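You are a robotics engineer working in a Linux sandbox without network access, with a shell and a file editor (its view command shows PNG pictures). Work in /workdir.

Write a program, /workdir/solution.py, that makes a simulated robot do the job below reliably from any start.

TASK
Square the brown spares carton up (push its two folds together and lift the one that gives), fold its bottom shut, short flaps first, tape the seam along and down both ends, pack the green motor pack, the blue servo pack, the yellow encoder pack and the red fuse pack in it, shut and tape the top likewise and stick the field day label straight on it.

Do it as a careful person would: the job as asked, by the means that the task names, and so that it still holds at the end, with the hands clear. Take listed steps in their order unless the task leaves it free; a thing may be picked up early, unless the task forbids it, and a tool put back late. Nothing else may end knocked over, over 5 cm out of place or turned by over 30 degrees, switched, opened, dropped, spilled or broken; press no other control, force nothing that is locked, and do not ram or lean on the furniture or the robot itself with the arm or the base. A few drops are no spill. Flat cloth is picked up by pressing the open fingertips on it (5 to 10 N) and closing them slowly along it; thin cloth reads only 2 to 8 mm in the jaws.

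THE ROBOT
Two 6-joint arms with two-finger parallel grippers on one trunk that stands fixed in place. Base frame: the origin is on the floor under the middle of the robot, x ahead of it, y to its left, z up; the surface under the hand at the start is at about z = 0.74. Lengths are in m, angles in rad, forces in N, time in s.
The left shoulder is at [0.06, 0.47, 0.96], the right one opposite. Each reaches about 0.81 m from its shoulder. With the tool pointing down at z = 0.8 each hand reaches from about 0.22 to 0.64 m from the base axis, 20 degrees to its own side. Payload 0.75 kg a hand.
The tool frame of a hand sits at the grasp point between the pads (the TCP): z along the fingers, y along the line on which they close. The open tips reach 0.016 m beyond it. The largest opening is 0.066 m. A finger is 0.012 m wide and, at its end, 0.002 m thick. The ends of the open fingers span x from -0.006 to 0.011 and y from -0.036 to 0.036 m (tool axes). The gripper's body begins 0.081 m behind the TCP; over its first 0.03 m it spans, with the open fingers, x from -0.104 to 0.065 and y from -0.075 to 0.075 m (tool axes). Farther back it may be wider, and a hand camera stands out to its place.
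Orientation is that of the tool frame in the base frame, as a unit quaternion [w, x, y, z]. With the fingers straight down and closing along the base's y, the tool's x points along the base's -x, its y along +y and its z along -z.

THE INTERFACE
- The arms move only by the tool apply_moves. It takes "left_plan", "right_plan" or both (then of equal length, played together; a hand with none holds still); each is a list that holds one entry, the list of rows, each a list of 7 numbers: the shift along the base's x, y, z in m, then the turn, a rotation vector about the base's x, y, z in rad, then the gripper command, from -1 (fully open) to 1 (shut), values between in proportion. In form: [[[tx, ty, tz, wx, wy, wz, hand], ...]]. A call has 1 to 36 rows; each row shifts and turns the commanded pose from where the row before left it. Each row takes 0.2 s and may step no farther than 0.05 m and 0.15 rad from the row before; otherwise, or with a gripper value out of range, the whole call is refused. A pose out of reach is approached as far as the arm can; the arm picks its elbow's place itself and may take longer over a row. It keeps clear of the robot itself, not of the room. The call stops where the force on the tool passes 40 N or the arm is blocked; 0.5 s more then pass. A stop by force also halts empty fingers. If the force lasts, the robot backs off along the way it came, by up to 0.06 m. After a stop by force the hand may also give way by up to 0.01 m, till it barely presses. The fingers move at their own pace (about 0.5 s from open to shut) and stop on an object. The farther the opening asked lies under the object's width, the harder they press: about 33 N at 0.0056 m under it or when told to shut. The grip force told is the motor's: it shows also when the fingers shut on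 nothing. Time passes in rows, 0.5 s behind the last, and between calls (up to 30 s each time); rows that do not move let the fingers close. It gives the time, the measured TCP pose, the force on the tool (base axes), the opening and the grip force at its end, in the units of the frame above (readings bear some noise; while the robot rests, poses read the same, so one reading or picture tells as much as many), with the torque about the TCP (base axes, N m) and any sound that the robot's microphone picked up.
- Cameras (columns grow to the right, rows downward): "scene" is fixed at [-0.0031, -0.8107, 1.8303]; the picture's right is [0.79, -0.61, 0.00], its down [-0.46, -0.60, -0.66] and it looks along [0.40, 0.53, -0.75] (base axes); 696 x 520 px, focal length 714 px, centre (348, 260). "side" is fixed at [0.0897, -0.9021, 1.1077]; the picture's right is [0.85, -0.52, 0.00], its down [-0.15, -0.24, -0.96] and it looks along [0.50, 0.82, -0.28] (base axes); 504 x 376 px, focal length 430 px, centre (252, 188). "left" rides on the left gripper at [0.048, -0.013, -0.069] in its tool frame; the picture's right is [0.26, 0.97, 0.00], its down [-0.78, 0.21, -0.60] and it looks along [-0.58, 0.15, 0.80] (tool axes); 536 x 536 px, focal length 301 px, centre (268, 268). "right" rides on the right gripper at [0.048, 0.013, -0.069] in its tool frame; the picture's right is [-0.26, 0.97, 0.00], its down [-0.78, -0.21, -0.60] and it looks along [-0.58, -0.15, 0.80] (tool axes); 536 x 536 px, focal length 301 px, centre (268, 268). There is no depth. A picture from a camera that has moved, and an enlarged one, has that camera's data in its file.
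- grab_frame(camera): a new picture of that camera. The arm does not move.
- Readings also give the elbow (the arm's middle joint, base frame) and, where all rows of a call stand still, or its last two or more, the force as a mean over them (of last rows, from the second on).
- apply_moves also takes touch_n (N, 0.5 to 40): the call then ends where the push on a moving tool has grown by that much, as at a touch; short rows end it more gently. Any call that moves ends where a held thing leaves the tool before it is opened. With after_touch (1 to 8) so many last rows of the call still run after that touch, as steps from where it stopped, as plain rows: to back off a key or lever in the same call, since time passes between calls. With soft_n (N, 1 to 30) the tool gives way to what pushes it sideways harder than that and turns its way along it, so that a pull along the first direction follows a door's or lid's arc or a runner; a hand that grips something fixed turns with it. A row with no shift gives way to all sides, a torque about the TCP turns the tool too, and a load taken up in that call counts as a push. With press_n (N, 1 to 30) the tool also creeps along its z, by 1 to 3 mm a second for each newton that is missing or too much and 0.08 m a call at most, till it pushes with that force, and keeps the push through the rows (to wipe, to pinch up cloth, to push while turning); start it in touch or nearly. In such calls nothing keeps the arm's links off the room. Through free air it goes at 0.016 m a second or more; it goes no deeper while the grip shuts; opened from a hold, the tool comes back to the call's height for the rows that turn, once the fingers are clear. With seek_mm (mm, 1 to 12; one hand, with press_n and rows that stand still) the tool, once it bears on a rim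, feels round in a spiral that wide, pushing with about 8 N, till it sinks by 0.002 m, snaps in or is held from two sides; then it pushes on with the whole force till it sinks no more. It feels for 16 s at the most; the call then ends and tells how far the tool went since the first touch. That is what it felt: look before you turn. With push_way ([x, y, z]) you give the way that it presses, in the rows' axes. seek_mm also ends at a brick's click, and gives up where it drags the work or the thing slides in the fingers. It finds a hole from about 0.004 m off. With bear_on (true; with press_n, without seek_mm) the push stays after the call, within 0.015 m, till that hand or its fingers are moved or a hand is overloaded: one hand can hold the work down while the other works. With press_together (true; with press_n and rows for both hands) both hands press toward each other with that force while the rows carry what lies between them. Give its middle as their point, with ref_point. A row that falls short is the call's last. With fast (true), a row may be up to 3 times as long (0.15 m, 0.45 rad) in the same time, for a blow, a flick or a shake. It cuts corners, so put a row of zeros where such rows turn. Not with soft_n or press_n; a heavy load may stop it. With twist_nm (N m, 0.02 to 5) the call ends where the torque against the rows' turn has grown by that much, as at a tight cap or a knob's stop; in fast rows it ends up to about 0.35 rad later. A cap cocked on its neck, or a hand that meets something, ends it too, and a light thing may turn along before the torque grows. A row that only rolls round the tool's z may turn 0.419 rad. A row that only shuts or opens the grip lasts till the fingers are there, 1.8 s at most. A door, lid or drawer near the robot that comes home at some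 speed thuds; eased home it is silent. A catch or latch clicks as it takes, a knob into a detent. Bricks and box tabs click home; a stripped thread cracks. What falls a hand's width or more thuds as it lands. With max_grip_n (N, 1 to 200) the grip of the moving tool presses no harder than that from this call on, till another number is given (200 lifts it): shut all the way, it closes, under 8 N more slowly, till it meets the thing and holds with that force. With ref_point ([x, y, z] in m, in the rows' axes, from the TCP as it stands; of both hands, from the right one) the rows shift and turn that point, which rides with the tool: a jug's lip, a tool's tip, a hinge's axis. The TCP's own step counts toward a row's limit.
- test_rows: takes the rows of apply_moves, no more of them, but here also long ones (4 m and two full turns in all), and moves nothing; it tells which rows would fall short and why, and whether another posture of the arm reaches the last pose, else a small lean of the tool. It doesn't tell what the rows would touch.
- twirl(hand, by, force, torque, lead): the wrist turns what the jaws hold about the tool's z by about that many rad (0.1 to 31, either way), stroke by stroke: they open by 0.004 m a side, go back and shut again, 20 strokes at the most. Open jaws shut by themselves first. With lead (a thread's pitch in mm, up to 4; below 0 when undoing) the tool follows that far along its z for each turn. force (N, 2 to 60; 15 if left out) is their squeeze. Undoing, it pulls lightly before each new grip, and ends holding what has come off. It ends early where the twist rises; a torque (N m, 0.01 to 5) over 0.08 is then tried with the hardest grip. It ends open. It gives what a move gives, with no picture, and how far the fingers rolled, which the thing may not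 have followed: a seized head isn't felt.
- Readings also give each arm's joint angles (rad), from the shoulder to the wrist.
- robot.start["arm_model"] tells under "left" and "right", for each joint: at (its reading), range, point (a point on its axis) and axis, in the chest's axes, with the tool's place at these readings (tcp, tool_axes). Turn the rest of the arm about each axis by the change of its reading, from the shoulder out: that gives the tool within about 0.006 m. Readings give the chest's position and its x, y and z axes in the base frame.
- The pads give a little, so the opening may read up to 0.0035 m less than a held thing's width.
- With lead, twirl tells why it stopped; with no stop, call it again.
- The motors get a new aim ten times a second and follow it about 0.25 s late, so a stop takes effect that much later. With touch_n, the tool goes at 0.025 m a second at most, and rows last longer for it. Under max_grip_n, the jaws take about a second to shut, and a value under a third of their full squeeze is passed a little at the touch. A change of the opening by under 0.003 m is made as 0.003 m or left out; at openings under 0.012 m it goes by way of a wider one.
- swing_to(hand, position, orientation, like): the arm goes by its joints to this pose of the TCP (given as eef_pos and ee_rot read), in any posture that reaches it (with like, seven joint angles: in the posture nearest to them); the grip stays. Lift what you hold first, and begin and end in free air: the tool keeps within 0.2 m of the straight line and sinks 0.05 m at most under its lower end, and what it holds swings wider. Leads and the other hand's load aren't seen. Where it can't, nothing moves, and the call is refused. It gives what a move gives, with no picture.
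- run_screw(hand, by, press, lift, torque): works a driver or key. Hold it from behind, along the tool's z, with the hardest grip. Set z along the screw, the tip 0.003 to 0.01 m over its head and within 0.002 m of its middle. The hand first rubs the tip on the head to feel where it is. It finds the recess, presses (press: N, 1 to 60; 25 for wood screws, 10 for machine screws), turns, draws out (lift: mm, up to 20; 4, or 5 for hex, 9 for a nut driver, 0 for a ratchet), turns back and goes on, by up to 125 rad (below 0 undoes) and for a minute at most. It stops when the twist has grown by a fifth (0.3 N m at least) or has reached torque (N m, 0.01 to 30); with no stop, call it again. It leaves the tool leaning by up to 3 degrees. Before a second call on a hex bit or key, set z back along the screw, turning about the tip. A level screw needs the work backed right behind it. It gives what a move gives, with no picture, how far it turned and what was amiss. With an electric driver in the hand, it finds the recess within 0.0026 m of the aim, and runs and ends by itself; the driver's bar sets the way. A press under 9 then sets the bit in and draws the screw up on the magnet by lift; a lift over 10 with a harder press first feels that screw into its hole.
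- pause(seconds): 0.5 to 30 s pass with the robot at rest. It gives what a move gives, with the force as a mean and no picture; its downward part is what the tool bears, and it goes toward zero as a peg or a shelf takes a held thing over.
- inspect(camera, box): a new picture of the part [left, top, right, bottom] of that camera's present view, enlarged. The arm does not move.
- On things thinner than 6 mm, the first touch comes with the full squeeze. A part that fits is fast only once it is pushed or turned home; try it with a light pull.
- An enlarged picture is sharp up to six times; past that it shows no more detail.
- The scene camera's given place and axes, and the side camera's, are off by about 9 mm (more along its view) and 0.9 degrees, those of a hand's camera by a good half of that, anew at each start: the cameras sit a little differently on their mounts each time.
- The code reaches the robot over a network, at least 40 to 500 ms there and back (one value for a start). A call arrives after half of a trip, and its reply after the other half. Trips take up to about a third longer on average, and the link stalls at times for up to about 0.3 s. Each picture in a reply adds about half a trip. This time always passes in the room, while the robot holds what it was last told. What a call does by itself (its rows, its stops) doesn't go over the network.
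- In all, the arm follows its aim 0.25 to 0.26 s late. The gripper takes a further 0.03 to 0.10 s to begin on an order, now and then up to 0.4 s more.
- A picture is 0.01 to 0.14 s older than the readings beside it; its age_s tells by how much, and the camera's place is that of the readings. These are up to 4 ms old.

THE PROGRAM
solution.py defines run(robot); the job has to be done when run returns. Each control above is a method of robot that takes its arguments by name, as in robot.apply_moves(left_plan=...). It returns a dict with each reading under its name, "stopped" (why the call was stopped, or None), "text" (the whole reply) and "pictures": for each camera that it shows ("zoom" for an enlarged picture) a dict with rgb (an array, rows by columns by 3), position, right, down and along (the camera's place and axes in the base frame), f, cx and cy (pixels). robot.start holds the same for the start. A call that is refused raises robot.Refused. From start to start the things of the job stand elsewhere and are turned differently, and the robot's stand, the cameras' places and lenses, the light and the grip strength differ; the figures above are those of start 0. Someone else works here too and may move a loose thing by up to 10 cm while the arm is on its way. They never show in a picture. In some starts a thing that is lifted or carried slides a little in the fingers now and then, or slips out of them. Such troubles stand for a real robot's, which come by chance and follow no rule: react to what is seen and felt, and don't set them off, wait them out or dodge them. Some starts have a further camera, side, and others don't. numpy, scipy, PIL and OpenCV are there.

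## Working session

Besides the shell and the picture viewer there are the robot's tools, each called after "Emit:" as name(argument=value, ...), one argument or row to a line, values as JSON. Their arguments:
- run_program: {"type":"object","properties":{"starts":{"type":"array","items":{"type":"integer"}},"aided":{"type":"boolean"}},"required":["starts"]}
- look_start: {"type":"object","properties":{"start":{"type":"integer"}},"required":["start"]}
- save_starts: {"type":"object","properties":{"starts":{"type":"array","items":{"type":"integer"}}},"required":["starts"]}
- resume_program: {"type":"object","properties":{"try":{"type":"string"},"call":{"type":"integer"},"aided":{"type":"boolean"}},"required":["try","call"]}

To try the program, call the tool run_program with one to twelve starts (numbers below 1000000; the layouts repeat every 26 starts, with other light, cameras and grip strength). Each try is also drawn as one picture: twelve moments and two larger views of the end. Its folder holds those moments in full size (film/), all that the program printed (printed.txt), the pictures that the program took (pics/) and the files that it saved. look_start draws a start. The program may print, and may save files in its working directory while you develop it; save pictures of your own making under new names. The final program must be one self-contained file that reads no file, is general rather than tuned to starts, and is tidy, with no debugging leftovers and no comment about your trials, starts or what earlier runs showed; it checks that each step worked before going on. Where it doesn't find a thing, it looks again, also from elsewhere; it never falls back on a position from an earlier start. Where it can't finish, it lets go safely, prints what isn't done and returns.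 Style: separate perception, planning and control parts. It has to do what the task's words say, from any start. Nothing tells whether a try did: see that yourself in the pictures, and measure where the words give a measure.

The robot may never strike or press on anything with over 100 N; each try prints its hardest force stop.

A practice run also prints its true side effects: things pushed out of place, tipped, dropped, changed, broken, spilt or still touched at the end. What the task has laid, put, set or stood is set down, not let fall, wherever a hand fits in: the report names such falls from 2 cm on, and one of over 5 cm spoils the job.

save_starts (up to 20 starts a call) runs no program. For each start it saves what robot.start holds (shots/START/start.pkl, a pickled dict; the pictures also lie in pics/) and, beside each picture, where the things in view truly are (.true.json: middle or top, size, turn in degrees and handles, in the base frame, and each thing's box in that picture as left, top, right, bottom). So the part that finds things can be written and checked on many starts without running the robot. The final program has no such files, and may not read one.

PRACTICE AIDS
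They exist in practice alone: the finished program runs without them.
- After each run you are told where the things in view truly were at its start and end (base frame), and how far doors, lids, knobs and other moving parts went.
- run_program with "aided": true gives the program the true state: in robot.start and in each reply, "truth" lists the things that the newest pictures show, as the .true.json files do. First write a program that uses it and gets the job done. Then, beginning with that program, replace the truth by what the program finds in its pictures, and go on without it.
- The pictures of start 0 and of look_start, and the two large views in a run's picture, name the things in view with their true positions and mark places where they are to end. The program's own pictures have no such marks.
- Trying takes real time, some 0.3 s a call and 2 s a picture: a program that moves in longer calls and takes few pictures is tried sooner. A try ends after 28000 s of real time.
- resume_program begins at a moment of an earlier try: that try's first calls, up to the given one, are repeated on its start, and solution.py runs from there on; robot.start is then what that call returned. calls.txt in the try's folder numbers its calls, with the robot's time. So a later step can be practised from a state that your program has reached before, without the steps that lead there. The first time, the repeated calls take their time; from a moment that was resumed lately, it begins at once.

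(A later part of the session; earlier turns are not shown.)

Emit:
run_program(
  starts=[55,62,63,64,65,66,67,68,69,70,71,72],
  aided=true,
)

```text
start 55: the program ran to its end; ended at 1585 s after 902 calls; force stops 0; side effects: none; picture: runs/111_start55/film.png
truly, at the start (base frame, m): green motor pack middle [0.454, -0.068, 0.76], turned 173.0 degrees; brown spares carton inside top [0.472, -0.227, 0.818], turned -111.0 degrees; blue servo pack middle [0.48, 0.024, 0.757], turned -17.0 degrees; yellow encoder pack middle [0.357, 0.157, 0.759], turned 136.0 degrees; red fuse pack middle [0.363, 0.006, 0.752], turned -160.0 degrees; field day label middle [0.576, 0.003, 0.815], turned -75.0 degrees; brown spares carton back wall middle [0.46, -0.383, 0.751], turned to 178.0 degrees (shut 90.0, open 0.0); brown spares carton right wall middle [0.447, -0.416, 0.744], turned to 2.0 degrees (shut 90.0, open 0.0); brown spares carton back bottom flap middle [0.377, -0.351, 0.751], turned to 0.0 degrees (shut 90.0, open 0.0); brown spares carton back top flap middle [0.543, -0.415, 0.751], turned to 0.0 degrees (shut 90.0, open 0.0); brown spares carton right bottom flap middle [0.368, -0.385, 0.744], turned to -0.0 degrees (shut 90.0, open 0.0); brown spares carton right top flap middle [0.527, -0.446, 0.744], turned to -0.0 degrees (shut 90.0, open 0.0); brown spares carton front bottom flap middle [0.431, -0.211, 0.742], turned to 0.0 degrees (shut 90.0, open 0.0); brown spares carton left wall middle [0.526, -0.21, 0.748], turned to 2.0 degrees (shut 90.0, open 0.0); brown spares carton front top flap middle [0.597, -0.275, 0.742], turned to 0.0 degrees (shut 90.0, open 0.0); brown spares carton left bottom flap middle [0.447, -0.18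, 0.748], turned to 0.0 degrees (shut 90.0, open 0.0)
truly, at the end (base frame, m): brown spares carton middle [0.331, -0.197, 0.866], turned -60.0 degrees; green motor pack middle [0.487, 0.302, 0.76], turned -22.0 degrees; brown spares carton inside top [0.398, -0.158, 0.911], turned -60.0 degrees; blue servo pack middle [0.469, 0.103, 0.757], turned -42.0 degrees; yellow encoder pack middle [0.407, 0.202, 0.759], turned 142.0 degrees; red fuse pack middle [0.346, 0.304, 0.752], turned 150.0 degrees; field day label middle [0.576, 0.003, 0.815], turned -75.0 degrees; brown spares carton left bottom flap middle [0.36, -0.098, 0.911], turned to 93.3 degrees (shut 90.0, open 0.0); brown spares carton right bottom flap middle [0.438, -0.224, 0.911], turned to 93.8 degrees (shut 90.0, open 0.0); brown spares carton left wall middle [0.343, -0.064, 0.866], turned to 87.6 degrees (shut 90.0, open 0.0); brown spares carton right wall middle [0.456, -0.257, 0.866], turned to 87.6 degrees (shut 90.0, open 0.0); brown spares carton back bottom flap middle [0.434, -0.144, 0.917], turned to 90.4 degrees (shut 90.0, open 0.0); brown spares carton front bottom flap middle [0.364, -0.178, 0.917], turned to 90.4 degrees (shut 90.0, open 0.0); brown spares carton left top flap middle [0.343, -0.064, 0.782], turned to 0.0 degrees (shut 90.0, open 0.0); brown spares carton right top flap middle [0.456, -0.257, 0.782], turned to -0.0 degrees (shut 90.0, open 0.0); brown spares carton back wall middle [0.467, -0.124, 0.866], turned to 92.4 degrees (shut 90.0, open 0.0)
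truly, parts that move: brown spares carton back wall turns from 90 (shut) to 0 (open) degrees: 178 at the start, 45 to 178 on the way, 92.4 at the end; brown spares carton right wall turns from 90 (shut) to 0 (open) degrees: 2 at the start, 2 to 135 on the way, 87.6 at the end; brown spares carton back bottom flap turns from 90 (shut) to 0 (open) degrees: 0 at the start, -33 to 90.4 on the way, 90.4 at the end; brown spares carton back top flap turns from 90 (shut) to 0 (open) degrees: 0 at the start, -0.2 to 1.8 on the way, 0.5 at the end; brown spares carton right bottom flap turns from 90 (shut) to 0 (open) degrees: -0 at the start, -0 to 155.1 on the way, 93.8 at the end; brown spares carton right top flap turns from 90 (shut) to 0 (open) degrees: -0 at the start, -0.1 to -0 on the way, -0 at the end; brown spares carton front bottom flap turns from 90 (shut) to 0 (open) degrees: 0 at the start, -24.8 to 90.4 on the way, 90.4 at the end; brown spares carton left wall turns from 90 (shut) to 0 (open) degrees: 2 at the start, 2 to 135 on the way, 87.6 at the end
Trouble in making room: the hand doesn't get down to the red pack.
Trouble in making room: stopped in row 3 (right hand): the held thing left the tool; the commanded pose is now the measured one.
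Trouble in drawing clear: a move fell short.
Trouble in taping its bottom: stopped in row 6 (right hand): the held thing left the tool; the commanded pose is now the measured one.
Trouble in taping its bottom: the tape doesn't run all along the seam and down both ends.
Trouble in taping its bottom: the tape doesn't run all along the seam and down both ends.
Trouble in taping its bottom: the tape doesn't run all along the seam and down both ends.
Trouble in taping its bottom: the tape doesn't run all along the seam and down both ends.
Trouble in taping its bottom: the tape doesn't run all along the seam and down both ends.
Trouble in taping its bottom: the tape doesn't run all along the seam and down both ends.
FAILED at 5 902

start 62: the program ran to its end; ended at 1318 s after 791 calls; force stops 0; side effects: none; picture: runs/111_start62/film.png
truly, at the start (base frame, m): brown spares carton middle [0.421, -0.178, 0.742], turned -99.0 degrees; green motor pack middle [0.389, 0.022, 0.76], turned -56.0 degrees; brown spares carton inside top [0.377, -0.17, 0.818], turned -99.0 degrees; blue servo pack middle [0.506, 0.005, 0.757], turned -121.0 degrees; yellow encoder pack middle [0.504, 0.112, 0.759], turned -21.0 degrees; red fuse pack middle [0.411, 0.262, 0.752], turned 96.0 degrees; field day label middle [0.592, 0.051, 0.815], turned -87.0 degrees; brown spares carton back bottom flap middle [0.309, -0.311, 0.751], turned to 0.0 degrees (shut 90.0, open 0.0); brown spares carton back wall middle [0.397, -0.325, 0.751], turned to 178.0 degrees (shut 90.0, open 0.0); brown spares carton front bottom flap middle [0.334, -0.163, 0.742], turned to 0.0 degrees (shut 90.0, open 0.0); brown spares carton left bottom flap middle [0.343, -0.129,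 0.748], turned to 0.0 degrees (shut 90.0, open 0.0); brown spares carton right bottom flap middle [0.307, -0.346, 0.744], turned to -0.0 degrees (shut 90.0, open 0.0); brown spares carton left wall middle [0.427, -0.143, 0.748], turned to 2.0 degrees (shut 90.0, open 0.0); brown spares carton right wall middle [0.391, -0.36, 0.744], turned to 2.0 degrees (shut 90.0, open 0.0); brown spares carton back top flap middle [0.484, -0.34, 0.751], turned to 0.0 degrees (shut 90.0, open 0.0); brown spares carton front top flap middle [0.509, -0.192, 0.742], turned to 0.0 degrees (shut 90.0, open 0.0)
truly, at the end (base frame, m): brown spares carton middle [0.477, -0.092, 0.792], turned -52.0 degrees; green motor pack middle [0.442, -0.117, 0.767], turned -52.0 degrees; brown spares carton inside top [0.416, -0.14, 0.748], turned -52.0 degrees; blue servo pack middle [0.387, -0.16, 0.76], turned -53.0 degrees; yellow encoder pack middle [0.389, -0.157, 0.796], turned -143.0 degrees; red fuse pack middle [0.444, -0.114, 0.799], turned -144.0 degrees; field day label middle [0.395, -0.155, 0.845], turned -145.0 degrees; brown spares carton back top flap middle [0.383, -0.16, 0.843], turned to 90.5 degrees (shut 90.0, open 0.0); brown spares carton right top flap middle [0.462, -0.195, 0.836], turned to 94.3 degrees (shut 90.0, open 0.0); brown spares carton back wall middle [0.353, -0.184, 0.792], turned to 88.2 degrees (shut 90.0, open 0.0); brown spares carton right wall middle [0.484, -0.226, 0.792], turned to 91.8 degrees (shut 90.0, open 0.0); brown spares carton front top flap middle [0.447, -0.116, 0.843], turned to 90.4 degrees (shut 90.0, open 0.0); brown spares carton left top flap middle [0.368, -0.081, 0.836], turned to 94.2 degrees (shut 90.0, open 0.0); brown spares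 carton right bottom flap middle [0.461, -0.195, 0.745], turned to 89.7 degrees (shut 90.0, open 0.0); brown spares carton back bottom flap middle [0.383, -0.16, 0.742], turned to 90.0 degrees (shut 90.0, open 0.0); parcel tape roll middle [0.58, 0.28, 0.764], turned 90.0 degrees
truly, parts that move: brown spares carton back bottom flap turns from 90 (shut) to 0 (open) degrees: 0 at the start, -29.5 to 90.6 on the way, 90 at the end; brown spares carton back wall turns from 90 (shut) to 0 (open) degrees: 178 at the start, 45 to 178 on the way, 88.2 at the end; brown spares carton front bottom flap turns from 90 (shut) to 0 (open) degrees: 0 at the start, -31.1 to 90.5 on the way, 90 at the end; brown spares carton left bottom flap turns from 90 (shut) to 0 (open) degrees: 0 at the start, 0 to 155.2 on the way, 89.7 at the end; brown spares carton right bottom flap turns from 90 (shut) to 0 (open) degrees: -0 at the start, -0 to 155.1 on the way, 89.7 at the end; brown spares carton left wall turns from 90 (shut) to 0 (open) degrees: 2 at the start, 2 to 135 on the way, 91.8 at the end; brown spares carton right wall turns from 90 (shut) to 0 (open) degrees: 2 at the start, 2 to 135 on the way, 91.8 at the end; brown spares carton back top flap turns from 90 (shut) to 0 (open) degrees: 0 at the start, -91.3 to 90.5 on the way, 90.5 at the end
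done 791 1317.1

start 63: the program ran to its end; ended at 1161 s after 680 calls; force stops 3, the hardest at 45 N; side effects: none; picture: runs/111_start63/film.png
truly, at the start (base frame, m): brown spares carton middle [0.374, -0.147, 0.742], turned -86.0 degrees; green motor pack middle [0.437, 0.055, 0.76], turned -91.0 degrees; brown spares carton inside top [0.33, -0.15, 0.818], turned -86.0 degrees; blue servo pack middle [0.375, 0.182, 0.757], turned -74.0 degrees; yellow encoder pack middle [0.445, 0.279, 0.759], turned -98.0 degrees; red fuse pack middle [0.508, 0.139, 0.752], turned -73.0 degrees; field day label middle [0.579, 0.079, 0.815], turned -87.0 degrees; brown spares carton back wall middle [0.384, -0.297, 0.751], turned to 178.0 degrees (shut 90.0, open 0.0); brown spares carton left wall middle [0.372, -0.112, 0.748], turned to 2.0 degrees (shut 90.0, open 0.0); brown spares carton front bottom flap middle [0.285, -0.153, 0.742], turned to 0.0 degrees (shut 90.0, open 0.0); brown spares carton back bottom flap middle [0.295, -0.303, 0.751], turned to 0.0 degrees (shut 90.0, open 0.0); brown spares carton left bottom flap middle [0.287, -0.118, 0.748], turned to 0.0 degrees (shut 90.0, open 0.0); brown spares carton front top flap middle [0.463, -0.142, 0.742], turned to 0.0 degrees (shut 90.0, open 0.0); brown spares carton left top flap middle [0.457, -0.107, 0.748], turned to 0.0 degrees (shut 90.0, open 0.0); brown spares carton back top flap middle [0.473, -0.291, 0.751], turned to 0.0 degrees (shut 90.0, open 0.0); brown spares carton right wall middle [0.386, -0.332, 0.744], turned to 2.0 degrees (shut 90.0, open 0.0)
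truly, at the end (base frame, m): brown spares carton middle [0.296, -0.165, 0.742], turned -29.0 degrees; green motor pack middle [0.439, 0.379, 0.76], turned -13.0 degrees; brown spares carton inside top [0.274, -0.204, 0.818], turned -29.0 degrees; blue servo pack middle [0.338, 0.237, 0.757], turned -84.0 degrees; yellow encoder pack middle [0.445, 0.279, 0.759], turned -98.0 degrees; red fuse pack middle [0.58, 0.2, 0.752], turned -28.0 degrees; field day label middle [0.579, 0.079, 0.815], turned -87.0 degrees; brown spares carton back top flap middle [0.344, -0.09, 0.894], turned to 1.3 degrees (shut 90.0, open 0.0); brown spares carton back wall middle [0.301, -0.168, 0.895], turned to 92.6 degrees (shut 90.0, open 0.0); brown spares carton back bottom flap middle [0.277, -0.213, 0.857], turned to 89.8 degrees (shut 90.0, open 0.0); brown spares carton left top flap middle [0.242, -0.039, 0.819], turned to 1.4 degrees (shut 90.0, open 0.0); brown spares carton right bottom flap middle [0.341, -0.242, 0.82], turned to 90.9 degrees (shut 90.0, open 0.0); brown spares carton left bottom flap middle [0.211, -0.172, 0.817], turned to 90.5 degrees (shut 90.0, open 0.0); brown spares carton front bottom flap middle [0.271, -0.209, 0.78], turned to 90.0 degrees (shut 90.0, open 0.0); brown spares carton right wall middle [0.396, -0.22, 0.819], turned to 87.4 degrees (shut 90.0, open 0.0); brown spares carton right top flap middle [0.437, -0.145, 0.818], turned to 1.3 degrees (shut 90.0, open 0.0)
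truly, parts that move: brown spares carton back wall turns from 90 (shut) to 0 (open) degrees: 178 at the start, 45 to 178 on the way, 92.6 at the end; brown spares carton left wall turns from 90 (shut) to 0 (open) degrees: 2 at the start, 2 to 135 on the way, 87.4 at the end; brown spares carton front bottom flap turns from 90 (shut) to 0 (open) degrees: 0 at the start, -25.7 to 90.5 on the way, 90 at the end; brown spares carton back bottom flap turns from 90 (shut) to 0 (open) degrees: 0 at the start, -31.4 to 90.5 on the way, 89.8 at the end; brown spares carton left bottom flap turns from 90 (shut) to 0 (open) degrees: 0 at the start, 0 to 154.2 on the way, 90.5 at the end; brown spares carton front top flap turns from 90 (shut) to 0 (open) degrees: 0 at the start, -0.4 to 1.2 on the way, 0.8 at the end; brown spares carton left top flap turns from 90 (shut) to 0 (open) degrees: 0 at the start, 0 to 3.4 on the way, 1.4 at the end; brown spares carton back top flap turns from 90 (shut) to 0 (open) degrees: 0 at the start, -0.2 to 5.2 on the way, 1.3 at the end
Trouble in opening its top wide: stopped in row 3 (right hand): the force on the tool passed its limit at 44 N (the readings are from after the stop); the commanded pose is now the measured one.
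Trouble in opening its top wide: stopped in row 2 (right hand): the force on the tool passed its limit at 42 N (the readings are from after the stop); the commanded pose is now the measured one.
Trouble in opening its top wide: stopped in row 2 (right hand): the force on the tool passed its limit at 45 N (the readings are from after the stop); the commanded pose is now the measured one.
Trouble in opening its top wide: the hands haven't got the carton between them.
Trouble in opening its top wide: the hands haven't got the carton between them.
Trouble in opening its top wide: the hands haven't got the carton between them.
Trouble in opening its top wide: the hands haven't got the carton between them.
FAILED at 7 680

start 64: the program ran to its end; ended at 1957 s after 1084 calls; force stops 0; side effects: none; picture: runs/111_start64/film.png
truly, at the start (base frame, m): brown spares carton middle [0.406, -0.107, 0.742], turned -96.0 degrees; green motor pack middle [0.362, 0.069, 0.76], turned -13.0 degrees; brown spares carton inside top [0.361, -0.102, 0.818], turned -96.0 degrees; blue servo pack middle [0.494, 0.073, 0.757], turned 157.0 degrees; yellow encoder pack middle [0.361, 0.151, 0.759], turned -4.0 degrees; red fuse pack middle [0.616, -0.061, 0.752], turned 177.0 degrees; field day label middle [0.583, 0.187, 0.815], turned -77.0 degrees; brown spares carton left bottom flap middle [0.325, -0.062, 0.748], turned to 0.0 degrees (shut 90.0, open 0.0); brown spares carton front bottom flap middle [0.317, -0.097, 0.742], turned to 0.0 degrees (shut 90.0, open 0.0); brown spares carton left wall middle [0.41, -0.072, 0.748], turned to 2.0 degrees (shut 90.0, open 0.0); brown spares carton back bottom flap middle [0.301, -0.246, 0.751], turned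 to 0.0 degrees (shut 90.0, open 0.0); brown spares carton back wall middle [0.389, -0.256, 0.751], turned to 178.0 degrees (shut 90.0, open 0.0); brown spares carton left top flap middle [0.494, -0.081, 0.748], turned to 0.0 degrees (shut 90.0, open 0.0); brown spares carton front top flap middle [0.494, -0.117, 0.742], turned to 0.0 degrees (shut 90.0, open 0.0); brown spares carton back top flap middle [0.477, -0.266, 0.751], turned to 0.0 degrees (shut 90.0, open 0.0); label feeder middle [0.619, 0.195, 0.777], turned -77.0 degrees
truly, at the end (base frame, m): brown spares carton middle [0.417, -0.045, 0.792], turned -59.0 degrees; green motor pack middle [0.383, -0.074, 0.767], turned 122.0 degrees; brown spares carton inside top [0.351, -0.085, 0.748], turned -59.0 degrees; blue servo pack middle [0.322, -0.105, 0.761], turned 123.0 degrees; yellow encoder pack middle [0.335, -0.112, 0.797], turned 32.0 degrees; red fuse pack middle [0.39, -0.076, 0.799], turned -148.0 degrees; field day label middle [0.583, 0.187, 0.815], turned -77.0 degrees; brown spares carton left top flap middle [0.311, -0.017, 0.863], turned to 51.2 degrees (shut 90.0, open 0.0); brown spares carton front top flap middle [0.442, -0.03, 0.868], turned to -50.0 degrees (shut 90.0, open 0.0); brown spares carton back top flap middle [0.264, -0.145, 0.868], turned to -48.9 degrees (shut 90.0, open 0.0); brown spares carton left wall middle [0.295, 0.008, 0.792], turned to 87.4 degrees (shut 90.0, open 0.0); brown spares carton right top flap middle [0.41, -0.183, 0.877], turned to 1.4 degrees (shut 90.0, open 0.0); brown spares carton back wall middle [0.288, -0.13, 0.793], turned to 92.6 degrees (shut 90.0, open 0.0); brown spares carton left bottom flap middle [0.316, -0.024, 0.746], turned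 to 89.7 degrees (shut 90.0, open 0.0); brown spares carton right wall middle [0.41, -0.184, 0.792], turned to 87.4 degrees (shut 90.0, open 0.0); brown spares carton front bottom flap middle [0.384, -0.065, 0.742], turned to 89.9 degrees (shut 90.0, open 0.0)
truly, parts that move: brown spares carton left bottom flap turns from 90 (shut) to 0 (open) degrees: 0 at the start, 0 to 155.3 on the way, 89.7 at the end; brown spares carton front bottom flap turns from 90 (shut) to 0 (open) degrees: 0 at the start, -25.5 to 90.5 on the way, 89.9 at the end; brown spares carton left wall turns from 90 (shut) to 0 (open) degrees: 2 at the start, 2 to 135 on the way, 87.4 at the end; brown spares carton back bottom flap turns from 90 (shut) to 0 (open) degrees: 0 at the start, -34.7 to 90.5 on the way, 89.9 at the end; brown spares carton back wall turns from 90 (shut) to 0 (open) degrees: 178 at the start, 45 to 178 on the way, 92.6 at the end; brown spares carton left top flap turns from 90 (shut) to 0 (open) degrees: 0 at the start, 0 to 87.4 on the way, 51.2 at the end; brown spares carton front top flap turns from 90 (shut) to 0 (open) degrees: 0 at the start, -89.6 to 1.3 on the way, -50 at the end; brown spares carton back top flap turns from 90 (shut) to 0 (open) degrees: 0 at the start, -88.1 to 4.3 on the way, -48.9 at the end
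Trouble in packing the red pack: the jaws missed the red pack.
Trouble in packing the red pack: there is no room or no reach to take the red pack.
Trouble in folding its top shut: a short flap doesn't stay down.
Trouble in folding its top shut: a short flap doesn't stay down.
Trouble in folding its top shut: a short flap doesn't stay down.
Trouble in folding its top shut: a short flap doesn't stay down.
Trouble in folding its top shut: a short flap doesn't stay down.
Trouble in folding its top shut: a short flap doesn't stay down.
Trouble in folding its top shut: a short flap doesn't stay down.
FAILED at 12 1084

start 65: the program ran to its end; ended at 1844 s after 1051 calls; force stops 6, the hardest at 54 N; side effects: none; picture: runs/111_start65/film.png
truly, at the start (base frame, m): green motor pack middle [0.353, 0.005, 0.76], turned -99.0 degrees; brown spares carton inside top [0.489, -0.206, 0.818], turned -145.0 degrees; blue servo pack middle [0.343, -0.109, 0.757], turned -13.0 degrees; yellow encoder pack middle [0.369, 0.156, 0.759], turned -156.0 degrees; red fuse pack middle [0.465, 0.024, 0.752], turned 93.0 degrees; field day label middle [0.59, -0.005, 0.815], turned -73.0 degrees; brown spares carton back bottom flap middle [0.34, -0.254, 0.751], turned to 0.0 degrees (shut 90.0, open 0.0); brown spares carton right bottom flap middle [0.313, -0.277, 0.744], turned to -0.0 degrees (shut 90.0, open 0.0); brown spares carton back wall middle [0.39, -0.327, 0.751], turned to 178.0 degrees (shut 90.0, open 0.0); brown spares carton right wall middle [0.361, -0.347, 0.744], turned to 2.0 degrees (shut 90.0, open 0.0); brown spares carton front bottom flap middle [0.463, -0.169, 0.742], turned to 0.0 degrees (shut 90.0, open 0.0); brown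 spares carton back top flap middle [0.441, -0.401, 0.751], turned to 0.0 degrees (shut 90.0, open 0.0); brown spares carton left bottom flap middle [0.495, -0.152, 0.748], turned to 0.0 degrees (shut 90.0, open 0.0); brown spares carton right top flap middle [0.41, -0.417, 0.744], turned to -0.0 degrees (shut 90.0, open 0.0); brown spares carton left wall middle [0.543, -0.222, 0.748], turned to 2.0 degrees (shut 90.0, open 0.0); label feeder middle [0.625, 0.006, 0.777], turned -73.0 degrees
truly, at the end (base frame, m): brown spares carton middle [0.32, -0.185, 0.742], turned 7.0 degrees; green motor pack middle [0.478, 0.299, 0.76], turned -22.0 degrees; brown spares carton inside top [0.325, -0.229, 0.818], turned 7.0 degrees; blue servo pack middle [0.356, 0.338, 0.757], turned -24.0 degrees; yellow encoder pack middle [0.498, 0.398, 0.759], turned 171.0 degrees; red fuse pack middle [0.457, 0.18, 0.752], turned 99.0 degrees; field day label middle [0.59, -0.005, 0.815], turned -73.0 degrees; brown spares carton back wall middle [0.326, -0.184, 0.895], turned to 92.6 degrees (shut 90.0, open 0.0); brown spares carton back top flap middle [0.316, -0.097, 0.888], turned to 10.4 degrees (shut 90.0, open 0.0); brown spares carton back bottom flap middle [0.332, -0.235, 0.857], turned to 89.0 degrees (shut 90.0, open 0.0); brown spares carton left wall middle [0.212, -0.198, 0.819], turned to 87.4 degrees (shut 90.0, open 0.0); brown spares carton left bottom flap middle [0.255, -0.24, 0.817], turned to 90.7 degrees (shut 90.0, open 0.0); brown spares carton left top flap middle [0.202, -0.114, 0.819], turned to 1.2 degrees (shut 90.0, open 0.0); brown spares carton front bottom flap middle [0.326, -0.236, 0.78], turned to 89.8 degrees (shut 90.0, open 0.0); brown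 spares carton right bottom flap middle [0.402, -0.222, 0.82], turned to 90.9 degrees (shut 90.0, open 0.0); brown spares carton right wall middle [0.434, -0.171, 0.819], turned to 87.4 degrees (shut 90.0, open 0.0)
truly, parts that move: brown spares carton back bottom flap turns from 90 (shut) to 0 (open) degrees: 0 at the start, -33.5 to 90.5 on the way, 89 at the end; brown spares carton right bottom flap turns from 90 (shut) to 0 (open) degrees: -0 at the start, -0 to 155.1 on the way, 90.9 at the end; brown spares carton back wall turns from 90 (shut) to 0 (open) degrees: 178 at the start, 45 to 178 on the way, 92.6 at the end; brown spares carton right wall turns from 90 (shut) to 0 (open) degrees: 2 at the start, 2 to 135 on the way, 87.4 at the end; brown spares carton front bottom flap turns from 90 (shut) to 0 (open) degrees: 0 at the start, -25.4 to 90.5 on the way, 89.8 at the end; brown spares carton back top flap turns from 90 (shut) to 0 (open) degrees: 0 at the start, -0.2 to 23.6 on the way, 10.4 at the end; brown spares carton left bottom flap turns from 90 (shut) to 0 (open) degrees: 0 at the start, 0 to 154.6 on the way, 90.7 at the end; brown spares carton right top flap turns from 90 (shut) to 0 (open) degrees: -0 at the start, -0.1 to 1.7 on the way, 1.3 at the end
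Trouble in finding the things: not to be seen: label.
Trouble in opening its top wide: stopped in row 2 (right hand): the force on the tool passed its limit at 54 N (the readings are from after the stop); the commanded pose is now the measured one.
Trouble in opening its top wide: stopped in row 2 (right hand): the force on the tool passed its limit at 43 N (the readings are from after the stop); the commanded pose is now the measured one.
Trouble in opening its top wide: stopped in row 2 (right hand): the force on the tool passed its limit at 44 N (the readings are from after the stop); the commanded pose is now the measured one.
Trouble in opening its top wide: a long flap doesn't stay out.
Trouble in opening its top wide: stopped in row 2 (right hand): the force on the tool passed its limit at 51 N (the readings are from after the stop); the commanded pose is now the measured one.
Trouble in opening its top wide: stopped in row 2 (right hand): the force on the tool passed its limit at 40 N (the readings are from after the stop); the commanded pose is now the measured one.
Trouble in opening its top wide: stopped in row 2 (right hand): the force on the tool passed its limit at 42 N (the readings are from after the stop); the commanded pose is now the measured one.
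FAILED at 7 1051

start 66: the program ran to its end; ended at 1603 s after 917 calls; force stops 0; side effects: none; picture: runs/111_start66/film.png
truly, at the start (base frame, m): brown spares carton middle [0.509, -0.284, 0.742], turned -68.0 degrees; green motor pack middle [0.335, -0.013, 0.76], turned -90.0 degrees; brown spares carton inside top [0.467, -0.301, 0.818], turned -68.0 degrees; blue servo pack middle [0.438, -0.101, 0.757], turned -41.0 degrees; yellow encoder pack middle [0.414, 0.062, 0.759], turned 107.0 degrees; red fuse pack middle [0.349, 0.174, 0.752], turned -74.0 degrees; field day label middle [0.608, -0.044, 0.815], turned -76.0 degrees; brown spares carton left bottom flap middle [0.417, -0.284, 0.748], turned to 0.0 degrees (shut 90.0, open 0.0); brown spares carton front bottom flap middle [0.426, -0.318, 0.742], turned to 0.0 degrees (shut 90.0, open 0.0); brown spares carton left wall middle [0.495, -0.252, 0.748], turned to 2.0 degrees (shut 90.0, open 0.0); brown spares carton back bottom flap middle [0.483, -0.457, 0.751], turned to 0.0 degrees (shut 90.0, open 0.0); brown spares carton back wall middle [0.565, -0.423, 0.751], turned to 178.0 degrees (shut 90.0, open 0.0); brown spares carton right bottom flap middle [0.5, -0.488, 0.744], turned to -0.0 degrees (shut 90.0, open 0.0); brown spares carton left top flap middle [0.574, -0.219, 0.748], turned to 0.0 degrees (shut 90.0, open 0.0); brown spares carton front top flap middle [0.591, -0.25, 0.742], turned to 0.0 degrees (shut 90.0, open 0.0); brown spares carton right wall middle [0.579, -0.455, 0.744], turned to 2.0 degrees (shut 90.0, open 0.0)
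truly, at the end (base frame, m): brown spares carton middle [0.488, 0.148, 0.792], turned -90.0 degrees; green motor pack middle [0.448, 0.143, 0.767], turned -91.0 degrees; brown spares carton inside top [0.412, 0.149, 0.748], turned -90.0 degrees; blue servo pack middle [0.376, 0.149, 0.76], turned -89.0 degrees; yellow encoder pack middle [0.379, 0.147, 0.796], turned 0.0 degrees; red fuse pack middle [0.449, 0.149, 0.799], turned -179.0 degrees; field day label middle [0.385, 0.146, 0.845], turned -1.0 degrees; brown spares carton left top flap middle [0.414, 0.219, 0.836], turned to 94.1 degrees (shut 90.0, open 0.0); brown spares carton left wall middle [0.412, 0.257, 0.792], turned to 87.4 degrees (shut 90.0, open 0.0); brown spares carton back top flap middle [0.373, 0.143, 0.843], turned to 90.4 degrees (shut 90.0, open 0.0); brown spares carton front top flap middle [0.45, 0.148, 0.843], turned to 90.3 degrees (shut 90.0, open 0.0); brown spares carton back wall middle [0.335, 0.143, 0.792], turned to 92.6 degrees (shut 90.0, open 0.0); brown spares carton left bottom flap middle [0.414, 0.219, 0.745], turned to 89.7 degrees (shut 90.0, open 0.0); brown spares carton right top flap middle [0.409, 0.072, 0.836], turned to 94.0 degrees (shut 90.0, open 0.0); brown spares carton back bottom flap middle [0.373, 0.143, 0.742], turned to 90.0 degrees (shut 90.0, open 0.0); brown spares carton front bottom flap middle [0.45, 0.148, 0.742], turned to 90.0 degrees (shut 90.0, open 0.0)
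truly, parts that move: brown spares carton left bottom flap turns from 90 (shut) to 0 (open) degrees: 0 at the start, 0 to 155.1 on the way, 89.7 at the end; brown spares carton front bottom flap turns from 90 (shut) to 0 (open) degrees: 0 at the start, -25.8 to 90.5 on the way, 90 at the end; brown spares carton left wall turns from 90 (shut) to 0 (open) degrees: 2 at the start, 2 to 135 on the way, 87.4 at the end; brown spares carton back bottom flap turns from 90 (shut) to 0 (open) degrees: 0 at the start, -37.2 to 90.5 on the way, 90 at the end; brown spares carton back wall turns from 90 (shut) to 0 (open) degrees: 178 at the start, 45 to 178 on the way, 92.6 at the end; brown spares carton right bottom flap turns from 90 (shut) to 0 (open) degrees: -0 at the start, -0.2 to 155.3 on the way, 89.7 at the end; brown spares carton left top flap turns from 90 (shut) to 0 (open) degrees: 0 at the start, 0 to 155 on the way, 94.1 at the end; brown spares carton front top flap turns from 90 (shut) to 0 (open) degrees: 0 at the start, -94.1 to 90.4 on the way, 90.3 at the end
Trouble in taping its bottom: stopped (right hand): the held thing left the tool; the commanded pose is now the measured one.
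Trouble in packing the yellow pack: stopped in row 7 (left hand): the held thing left the tool; the commanded pose is now the measured one.
done 917 1602.4

start 67: the program ran to its end; ended at 1423 s after 776 calls; force stops 0; side effects: none; picture: runs/111_start67/film.png
truly, at the start (base frame, m): brown spares carton middle [0.495, -0.145, 0.742], turned -90.0 degrees; green motor pack middle [0.463, 0.279, 0.76], turned 97.0 degrees; brown spares carton inside top [0.451, -0.145, 0.818], turned -90.0 degrees; blue servo pack middle [0.451, 0.053, 0.757], turned -174.0 degrees; yellow encoder pack middle [0.348, 0.034, 0.759], turned -38.0 degrees; red fuse pack middle [0.338, 0.136, 0.752], turned -7.0 degrees; field day label middle [0.597, 0.104, 0.815], turned -89.0 degrees; brown spares carton left bottom flap middle [0.411, -0.109, 0.748], turned to 0.0 degrees (shut 90.0, open 0.0); brown spares carton front bottom flap middle [0.406, -0.144, 0.742], turned to 0.0 degrees (shut 90.0, open 0.0); brown spares carton back bottom flap middle [0.406, -0.294, 0.751], turned to 0.0 degrees (shut 90.0, open 0.0); brown spares carton left wall middle [0.495, -0.11, 0.748], turned to 2.0 degrees (shut 90.0, open 0.0); brown spares carton right bottom flap middle [0.409, -0.329, 0.744], turned to -0.0 degrees (shut 90.0, open 0.0); parcel tape roll middle [0.58, 0.28, 0.764], turned 90.0 degrees; label feeder middle [0.634, 0.104, 0.777], turned -89.0 degrees; brown spares carton back wall middle [0.495, -0.295, 0.751], turned to 178.0 degrees (shut 90.0, open 0.0); brown spares carton right wall middle [0.494, -0.33, 0.744], turned to 2.0 degrees (shut 90.0, open 0.0)
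truly, at the end (base frame, m): brown spares carton middle [0.473, -0.098, 0.792], turned -54.0 degrees; green motor pack middle [0.442, -0.125, 0.767], turned -54.0 degrees; brown spares carton inside top [0.41, -0.142, 0.748], turned -54.0 degrees; blue servo pack middle [0.39, -0.164, 0.76], turned 126.0 degrees; yellow encoder pack middle [0.386, -0.163, 0.796], turned -143.0 degrees; red fuse pack middle [0.443, -0.12, 0.799], turned 37.0 degrees; field day label middle [0.39, -0.163, 0.845], turned -141.0 degrees; brown spares carton back top flap middle [0.383, -0.17, 0.843], turned to 90.4 degrees (shut 90.0, open 0.0); brown spares carton right top flap middle [0.454, -0.206, 0.836], turned to 94.9 degrees (shut 90.0, open 0.0); brown spares carton back wall middle [0.352, -0.192, 0.792], turned to 92.5 degrees (shut 90.0, open 0.0); brown spares carton right wall middle [0.478, -0.236, 0.792], turned to 87.5 degrees (shut 90.0, open 0.0); brown spares carton front top flap middle [0.442, -0.12, 0.843], turned to 90.3 degrees (shut 90.0, open 0.0); brown spares carton left top flap middle [0.37, -0.084, 0.837], turned to 93.6 degrees (shut 90.0, open 0.0); brown spares carton right bottom flap middle [0.454, -0.206, 0.745], turned to 89.7 degrees (shut 90.0, open 0.0); brown spares carton back bottom flap middle [0.383, -0.17, 0.742], turned to 90.0 degrees (shut 90.0, open 0.0); red tape gun middle [0.544, -0.514, 0.769], turned 21.0 degrees
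truly, parts that move: brown spares carton left bottom flap turns from 90 (shut) to 0 (open) degrees: 0 at the start, 0 to 154.6 on the way, 89.7 at the end; brown spares carton front bottom flap turns from 90 (shut) to 0 (open) degrees: 0 at the start, -25.4 to 90.4 on the way, 90 at the end; brown spares carton back bottom flap turns from 90 (shut) to 0 (open) degrees: 0 at the start, -32.2 to 90.4 on the way, 90 at the end; brown spares carton left wall turns from 90 (shut) to 0 (open) degrees: 2 at the start, 2 to 135 on the way, 87.5 at the end; brown spares carton right bottom flap turns from 90 (shut) to 0 (open) degrees: -0 at the start, -0 to 155 on the way, 89.7 at the end; brown spares carton back wall turns from 90 (shut) to 0 (open) degrees: 178 at the start, 45 to 178 on the way, 92.5 at the end; brown spares carton right wall turns from 90 (shut) to 0 (open) degrees: 2 at the start, 2 to 135 on the way, 87.5 at the end; brown spares carton right top flap turns from 90 (shut) to 0 (open) degrees: -0 at the start, -0 to 156.3 on the way, 94.9 at the end
Trouble in making room: stopped in row 5 (left hand): the held thing left the tool; the commanded pose is now the measured one.
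done 776 1422.3

start 68: the program ran to its end; ended at 573 s after 371 calls; force stops 0; side effects: none; picture: runs/111_start68/film.png
truly, at the start (base frame, m): brown spares carton middle [0.532, -0.172, 0.742], turned -94.0 degrees; green motor pack middle [0.437, 0.044, 0.76], turned -178.0 degrees; brown spares carton inside top [0.488, -0.169, 0.818], turned -94.0 degrees; blue servo pack middle [0.433, 0.135, 0.757], turned -76.0 degrees; yellow encoder pack middle [0.513, 0.156, 0.759], turned -107.0 degrees; red fuse pack middle [0.508, 0.248, 0.752], turned -109.0 degrees; field day label middle [0.602, 0.094, 0.815], turned -94.0 degrees; brown spares carton back bottom flap middle [0.434, -0.316, 0.751], turned to 0.0 degrees (shut 90.0, open 0.0); brown spares carton front bottom flap middle [0.443, -0.166, 0.742], turned to 0.0 degrees (shut 90.0, open 0.0); brown spares carton left bottom flap middle [0.449, -0.131, 0.748], turned to 0.0 degrees (shut 90.0, open 0.0); brown spares carton right bottom flap middle [0.436, -0.351, 0.744], turned to -0.0 degrees (shut 90.0, open 0.0); brown spares carton back wall middle [0.523, -0.321, 0.751], turned to 178.0 degrees (shut 90.0, open 0.0); brown spares carton left wall middle [0.534, -0.137, 0.748], turned to 2.0 degrees (shut 90.0, open 0.0); brown spares carton right wall middle [0.52, -0.357, 0.744], turned to 2.0 degrees (shut 90.0, open 0.0); label feeder middle [0.638, 0.092, 0.777], turned -94.0 degrees; brown spares carton back top flap middle [0.611, -0.327, 0.751], turned to 0.0 degrees (shut 90.0, open 0.0)
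truly, at the end (base frame, m): brown spares carton middle [0.463, -0.061, 0.742], turned -72.0 degrees; green motor pack middle [0.428, 0.356, 0.76], turned 162.0 degrees; brown spares carton inside top [0.421, -0.075, 0.818], turned -72.0 degrees; blue servo pack middle [0.424, 0.462, 0.757], turned -1.0 degrees; yellow encoder pack middle [0.546, 0.442, 0.759], turned -46.0 degrees; red fuse pack middle [0.508, 0.248, 0.752], turned -109.0 degrees; field day label middle [0.602, 0.094, 0.815], turned -94.0 degrees; brown spares carton left wall middle [0.453, -0.028, 0.748], turned to 2.0 degrees (shut 90.0, open 0.0); brown spares carton right wall middle [0.52, -0.238, 0.744], turned to 2.0 degrees (shut 90.0, open 0.0); brown spares carton left top flap middle [0.533, -0.002, 0.748], turned to 0.1 degrees (shut 90.0, open 0.0); brown spares carton back wall middle [0.509, -0.204, 0.751], turned to 178.0 degrees (shut 90.0, open 0.0); brown spares carton right top flap middle [0.601, -0.212, 0.744], turned to 0.0 degrees (shut 90.0, open 0.0); brown spares carton left bottom flap middle [0.372, -0.054, 0.748], turned to 0.1 degrees (shut 90.0, open 0.0); brown spares carton right bottom flap middle [0.439, -0.263, 0.744], turned to -0.1 degrees (shut 90.0, open 0.0); brown spares carton back top flap middle [0.594, -0.177, 0.751], turned to 0.4 degrees (shut 90.0, open 0.0); red tape gun middle [0.539, -0.534, 0.769], turned -4.0 degrees
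truly, parts that move: brown spares carton back bottom flap turns from 90 (shut) to 0 (open) degrees: 0 at the start, 0 to 0.7 on the way, 0.5 at the end; brown spares carton front bottom flap turns from 90 (shut) to 0 (open) degrees: 0 at the start, 0 to 0.1 on the way, 0.1 at the end; brown spares carton left bottom flap turns from 90 (shut) to 0 (open) degrees: 0 at the start, 0 to 0.1 on the way, 0.1 at the end; brown spares carton right bottom flap turns from 90 (shut) to 0 (open) degrees: -0 at the start, -0.2 to -0 on the way, -0.1 at the end; brown spares carton back wall turns from 90 (shut) to 0 (open) degrees: 178 at the start, 177.1 to 178 on the way, 178 at the end; brown spares carton left wall turns from 90 (shut) to 0 (open) degrees: 2 at the start, 2 to 2.9 on the way, 2 at the end; brown spares carton right wall turns from 90 (shut) to 0 (open) degrees: 2 at the start, 2 to 2.9 on the way, 2 at the end; brown spares carton back top flap turns from 90 (shut) to 0 (open) degrees: 0 at the start, 0 to 0.6 on the way, 0.4 at the end
Trouble in squaring the carton up: stopped in row 9 (right hand): the arm was blocked; the commanded pose is now the measured one.
Trouble in squaring the carton up: the fingers slide off the raised fold.
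Trouble in squaring the carton up: stopped in row 9 (right hand): the arm was blocked; the commanded pose is now the measured one.
Trouble in squaring the carton up: stopped in row 9 (right hand): the arm was blocked; the commanded pose is now the measured one.
Trouble in squaring the carton up: the fingers slide off the raised fold.
Trouble in squaring the carton up: stopped in row 5 (left hand): the held thing left the tool; the commanded pose is now the measured one.
Trouble in squaring the carton up: stopped in row 10 (right hand): the arm was blocked; the commanded pose is now the measured one.
FAILED at 2 371

start 69: the program ran to its end; ended at 938 s after 633 calls; force stops 6, the hardest at 47 N; side effects: sp carton back bottom is still touched; sp carton front bottom is still touched; picture: runs/111_start69/film.png
truly, at the start (base frame, m): brown spares carton middle [0.453, -0.259, 0.742], turned -30.0 degrees; green motor pack middle [0.363, 0.013, 0.76], turned 78.0 degrees; brown spares carton inside top [0.431, -0.298, 0.818], turned -30.0 degrees; blue servo pack middle [0.486, -0.05, 0.757], turned -49.0 degrees; yellow encoder pack middle [0.322, 0.112, 0.759], turned 163.0 degrees; red fuse pack middle [0.483, 0.171, 0.752], turned 84.0 degrees; field day label middle [0.614, -0.103, 0.815], turned -92.0 degrees; brown spares carton left bottom flap middle [0.38, -0.315, 0.748], turned to 0.0 degrees (shut 90.0, open 0.0); brown spares carton front bottom flap middle [0.408, -0.336, 0.742], turned to 0.0 degrees (shut 90.0, open 0.0); brown spares carton left wall middle [0.423, -0.241, 0.748], turned to 2.0 degrees (shut 90.0, open 0.0); brown spares carton left top flap middle [0.465, -0.168, 0.748], turned to 0.0 degrees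 (shut 90.0, open 0.0); parcel tape roll middle [0.58, 0.18, 0.764], turned 90.0 degrees; brown spares carton back bottom flap middle [0.538, -0.411, 0.751], turned to 0.0 degrees (shut 90.0, open 0.0); brown spares carton front top flap middle [0.498, -0.182, 0.742], turned to 0.0 degrees (shut 90.0, open 0.0); brown spares carton back wall middle [0.583, -0.335, 0.751], turned to 178.0 degrees (shut 90.0, open 0.0); brown spares carton right bottom flap middle [0.57, -0.426, 0.744], turned to -0.0 degrees (shut 90.0, open 0.0)
truly, at the end (base frame, m): brown spares carton middle [0.327, -0.202, 0.866], turned -62.0 degrees; green motor pack middle [0.484, 0.337, 0.76], turned 164.0 degrees; brown spares carton inside top [0.395, -0.166, 0.911], turned -62.0 degrees; blue servo pack middle [0.561, 0.416, 0.757], turned -5.0 degrees; yellow encoder pack middle [0.383, 0.278, 0.759], turned 149.0 degrees; red fuse pack middle [0.483, 0.171, 0.752], turned 84.0 degrees; field day label middle [0.614, -0.103, 0.815], turned -92.0 degrees; brown spares carton back bottom flap middle [0.426, -0.143, 0.917], turned to 90.1 degrees (shut 90.0, open 0.0); brown spares carton left bottom flap middle [0.36, -0.098, 0.912], turned to 91.8 degrees (shut 90.0, open 0.0); brown spares carton front bottom flap middle [0.361, -0.184, 0.917], turned to 90.3 degrees (shut 90.0, open 0.0); brown spares carton back wall middle [0.46, -0.125, 0.866], turned to 88.1 degrees (shut 90.0, open 0.0); brown spares carton left wall middle [0.341, -0.065, 0.866], turned to 91.9 degrees (shut 90.0, open 0.0); brown spares carton right bottom flap middle [0.427, -0.229, 0.912], turned to 91.3 degrees (shut 90.0, open 0.0); brown spares carton back top flap middle [0.456, -0.127, 0.778], turned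 to 5.7 degrees (shut 90.0, open 0.0); brown spares carton left top flap middle [0.341, -0.065, 0.781], turned to 0.2 degrees (shut 90.0, open 0.0); brown spares carton front top flap middle [0.325, -0.203, 0.778], turned to -3.5 degrees (shut 90.0, open 0.0)
truly, parts that move: brown spares carton left bottom flap turns from 90 (shut) to 0 (open) degrees: 0 at the start, 0 to 155 on the way, 91.8 at the end; brown spares carton front bottom flap turns from 90 (shut) to 0 (open) degrees: 0 at the start, -24.7 to 90.4 on the way, 90.3 at the end; brown spares carton left wall turns from 90 (shut) to 0 (open) degrees: 2 at the start, 2 to 135 on the way, 91.9 at the end; brown spares carton left top flap turns from 90 (shut) to 0 (open) degrees: 0 at the start, 0 to 0.4 on the way, 0.2 at the end; brown spares carton back bottom flap turns from 90 (shut) to 0 (open) degrees: 0 at the start, -32.5 to 90.5 on the way, 90.1 at the end; brown spares carton front top flap turns from 90 (shut) to 0 (open) degrees: 0 at the start, -8.7 to 1.3 on the way, -3.5 at the end; brown spares carton back wall turns from 90 (shut) to 0 (open) degrees: 178 at the start, 45 to 178 on the way, 88.1 at the end; brown spares carton right bottom flap turns from 90 (shut) to 0 (open) degrees: -0 at the start, -0.2 to 155.1 on the way, 91.3 at the end
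Trouble in making room: stopped in row 5 (left hand): the held thing left the tool; the commanded pose is now the measured one.
Trouble in taping its bottom: stopped in row 1 (right hand): the held thing left the tool; the commanded pose is now the measured one.
Trouble in taping its bottom: stopped in row 1 (right hand): the force on the tool passed its limit at 40 N (the readings are from after the stop); the commanded pose is now the measured one.
Trouble in taping its bottom: stopped in row 7 (right hand): the held thing left the tool; the commanded pose is now the measured one.
Trouble in taping its bottom: stopped in row 5 (right hand): the held thing left the tool; the commanded pose is now the measured one.
Trouble in opening its top wide: stopped in row 1 (right hand): the force on the tool passed its limit at 46 N (the readings are from after the stop); the commanded pose is now the measured one.
Trouble in opening its top wide: stopped in row 1 (right hand): the force on the tool passed its limit at 44 N (the readings are from after the stop); the commanded pose is now the measured one.
Trouble in opening its top wide: stopped in row 1 (right hand): the force on the tool passed its limit at 44 N (the readings are from after the stop); the commanded pose is now the measured one.
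Trouble in opening its top wide: stopped in row 1 (right hand): the force on the tool passed its limit at 47 N (the readings are from after the stop); the commanded pose is now the measured one.
Trouble in opening its top wide: stopped in row 1 (right hand): the force on the tool passed its limit at 46 N (the readings are from after the stop); the commanded pose is now the measured one.

start 70: the program ran to its end; ended at 1195 s after 791 calls; force stops 1, the hardest at 49 N; side effects: none; picture: runs/111_start70/film.png
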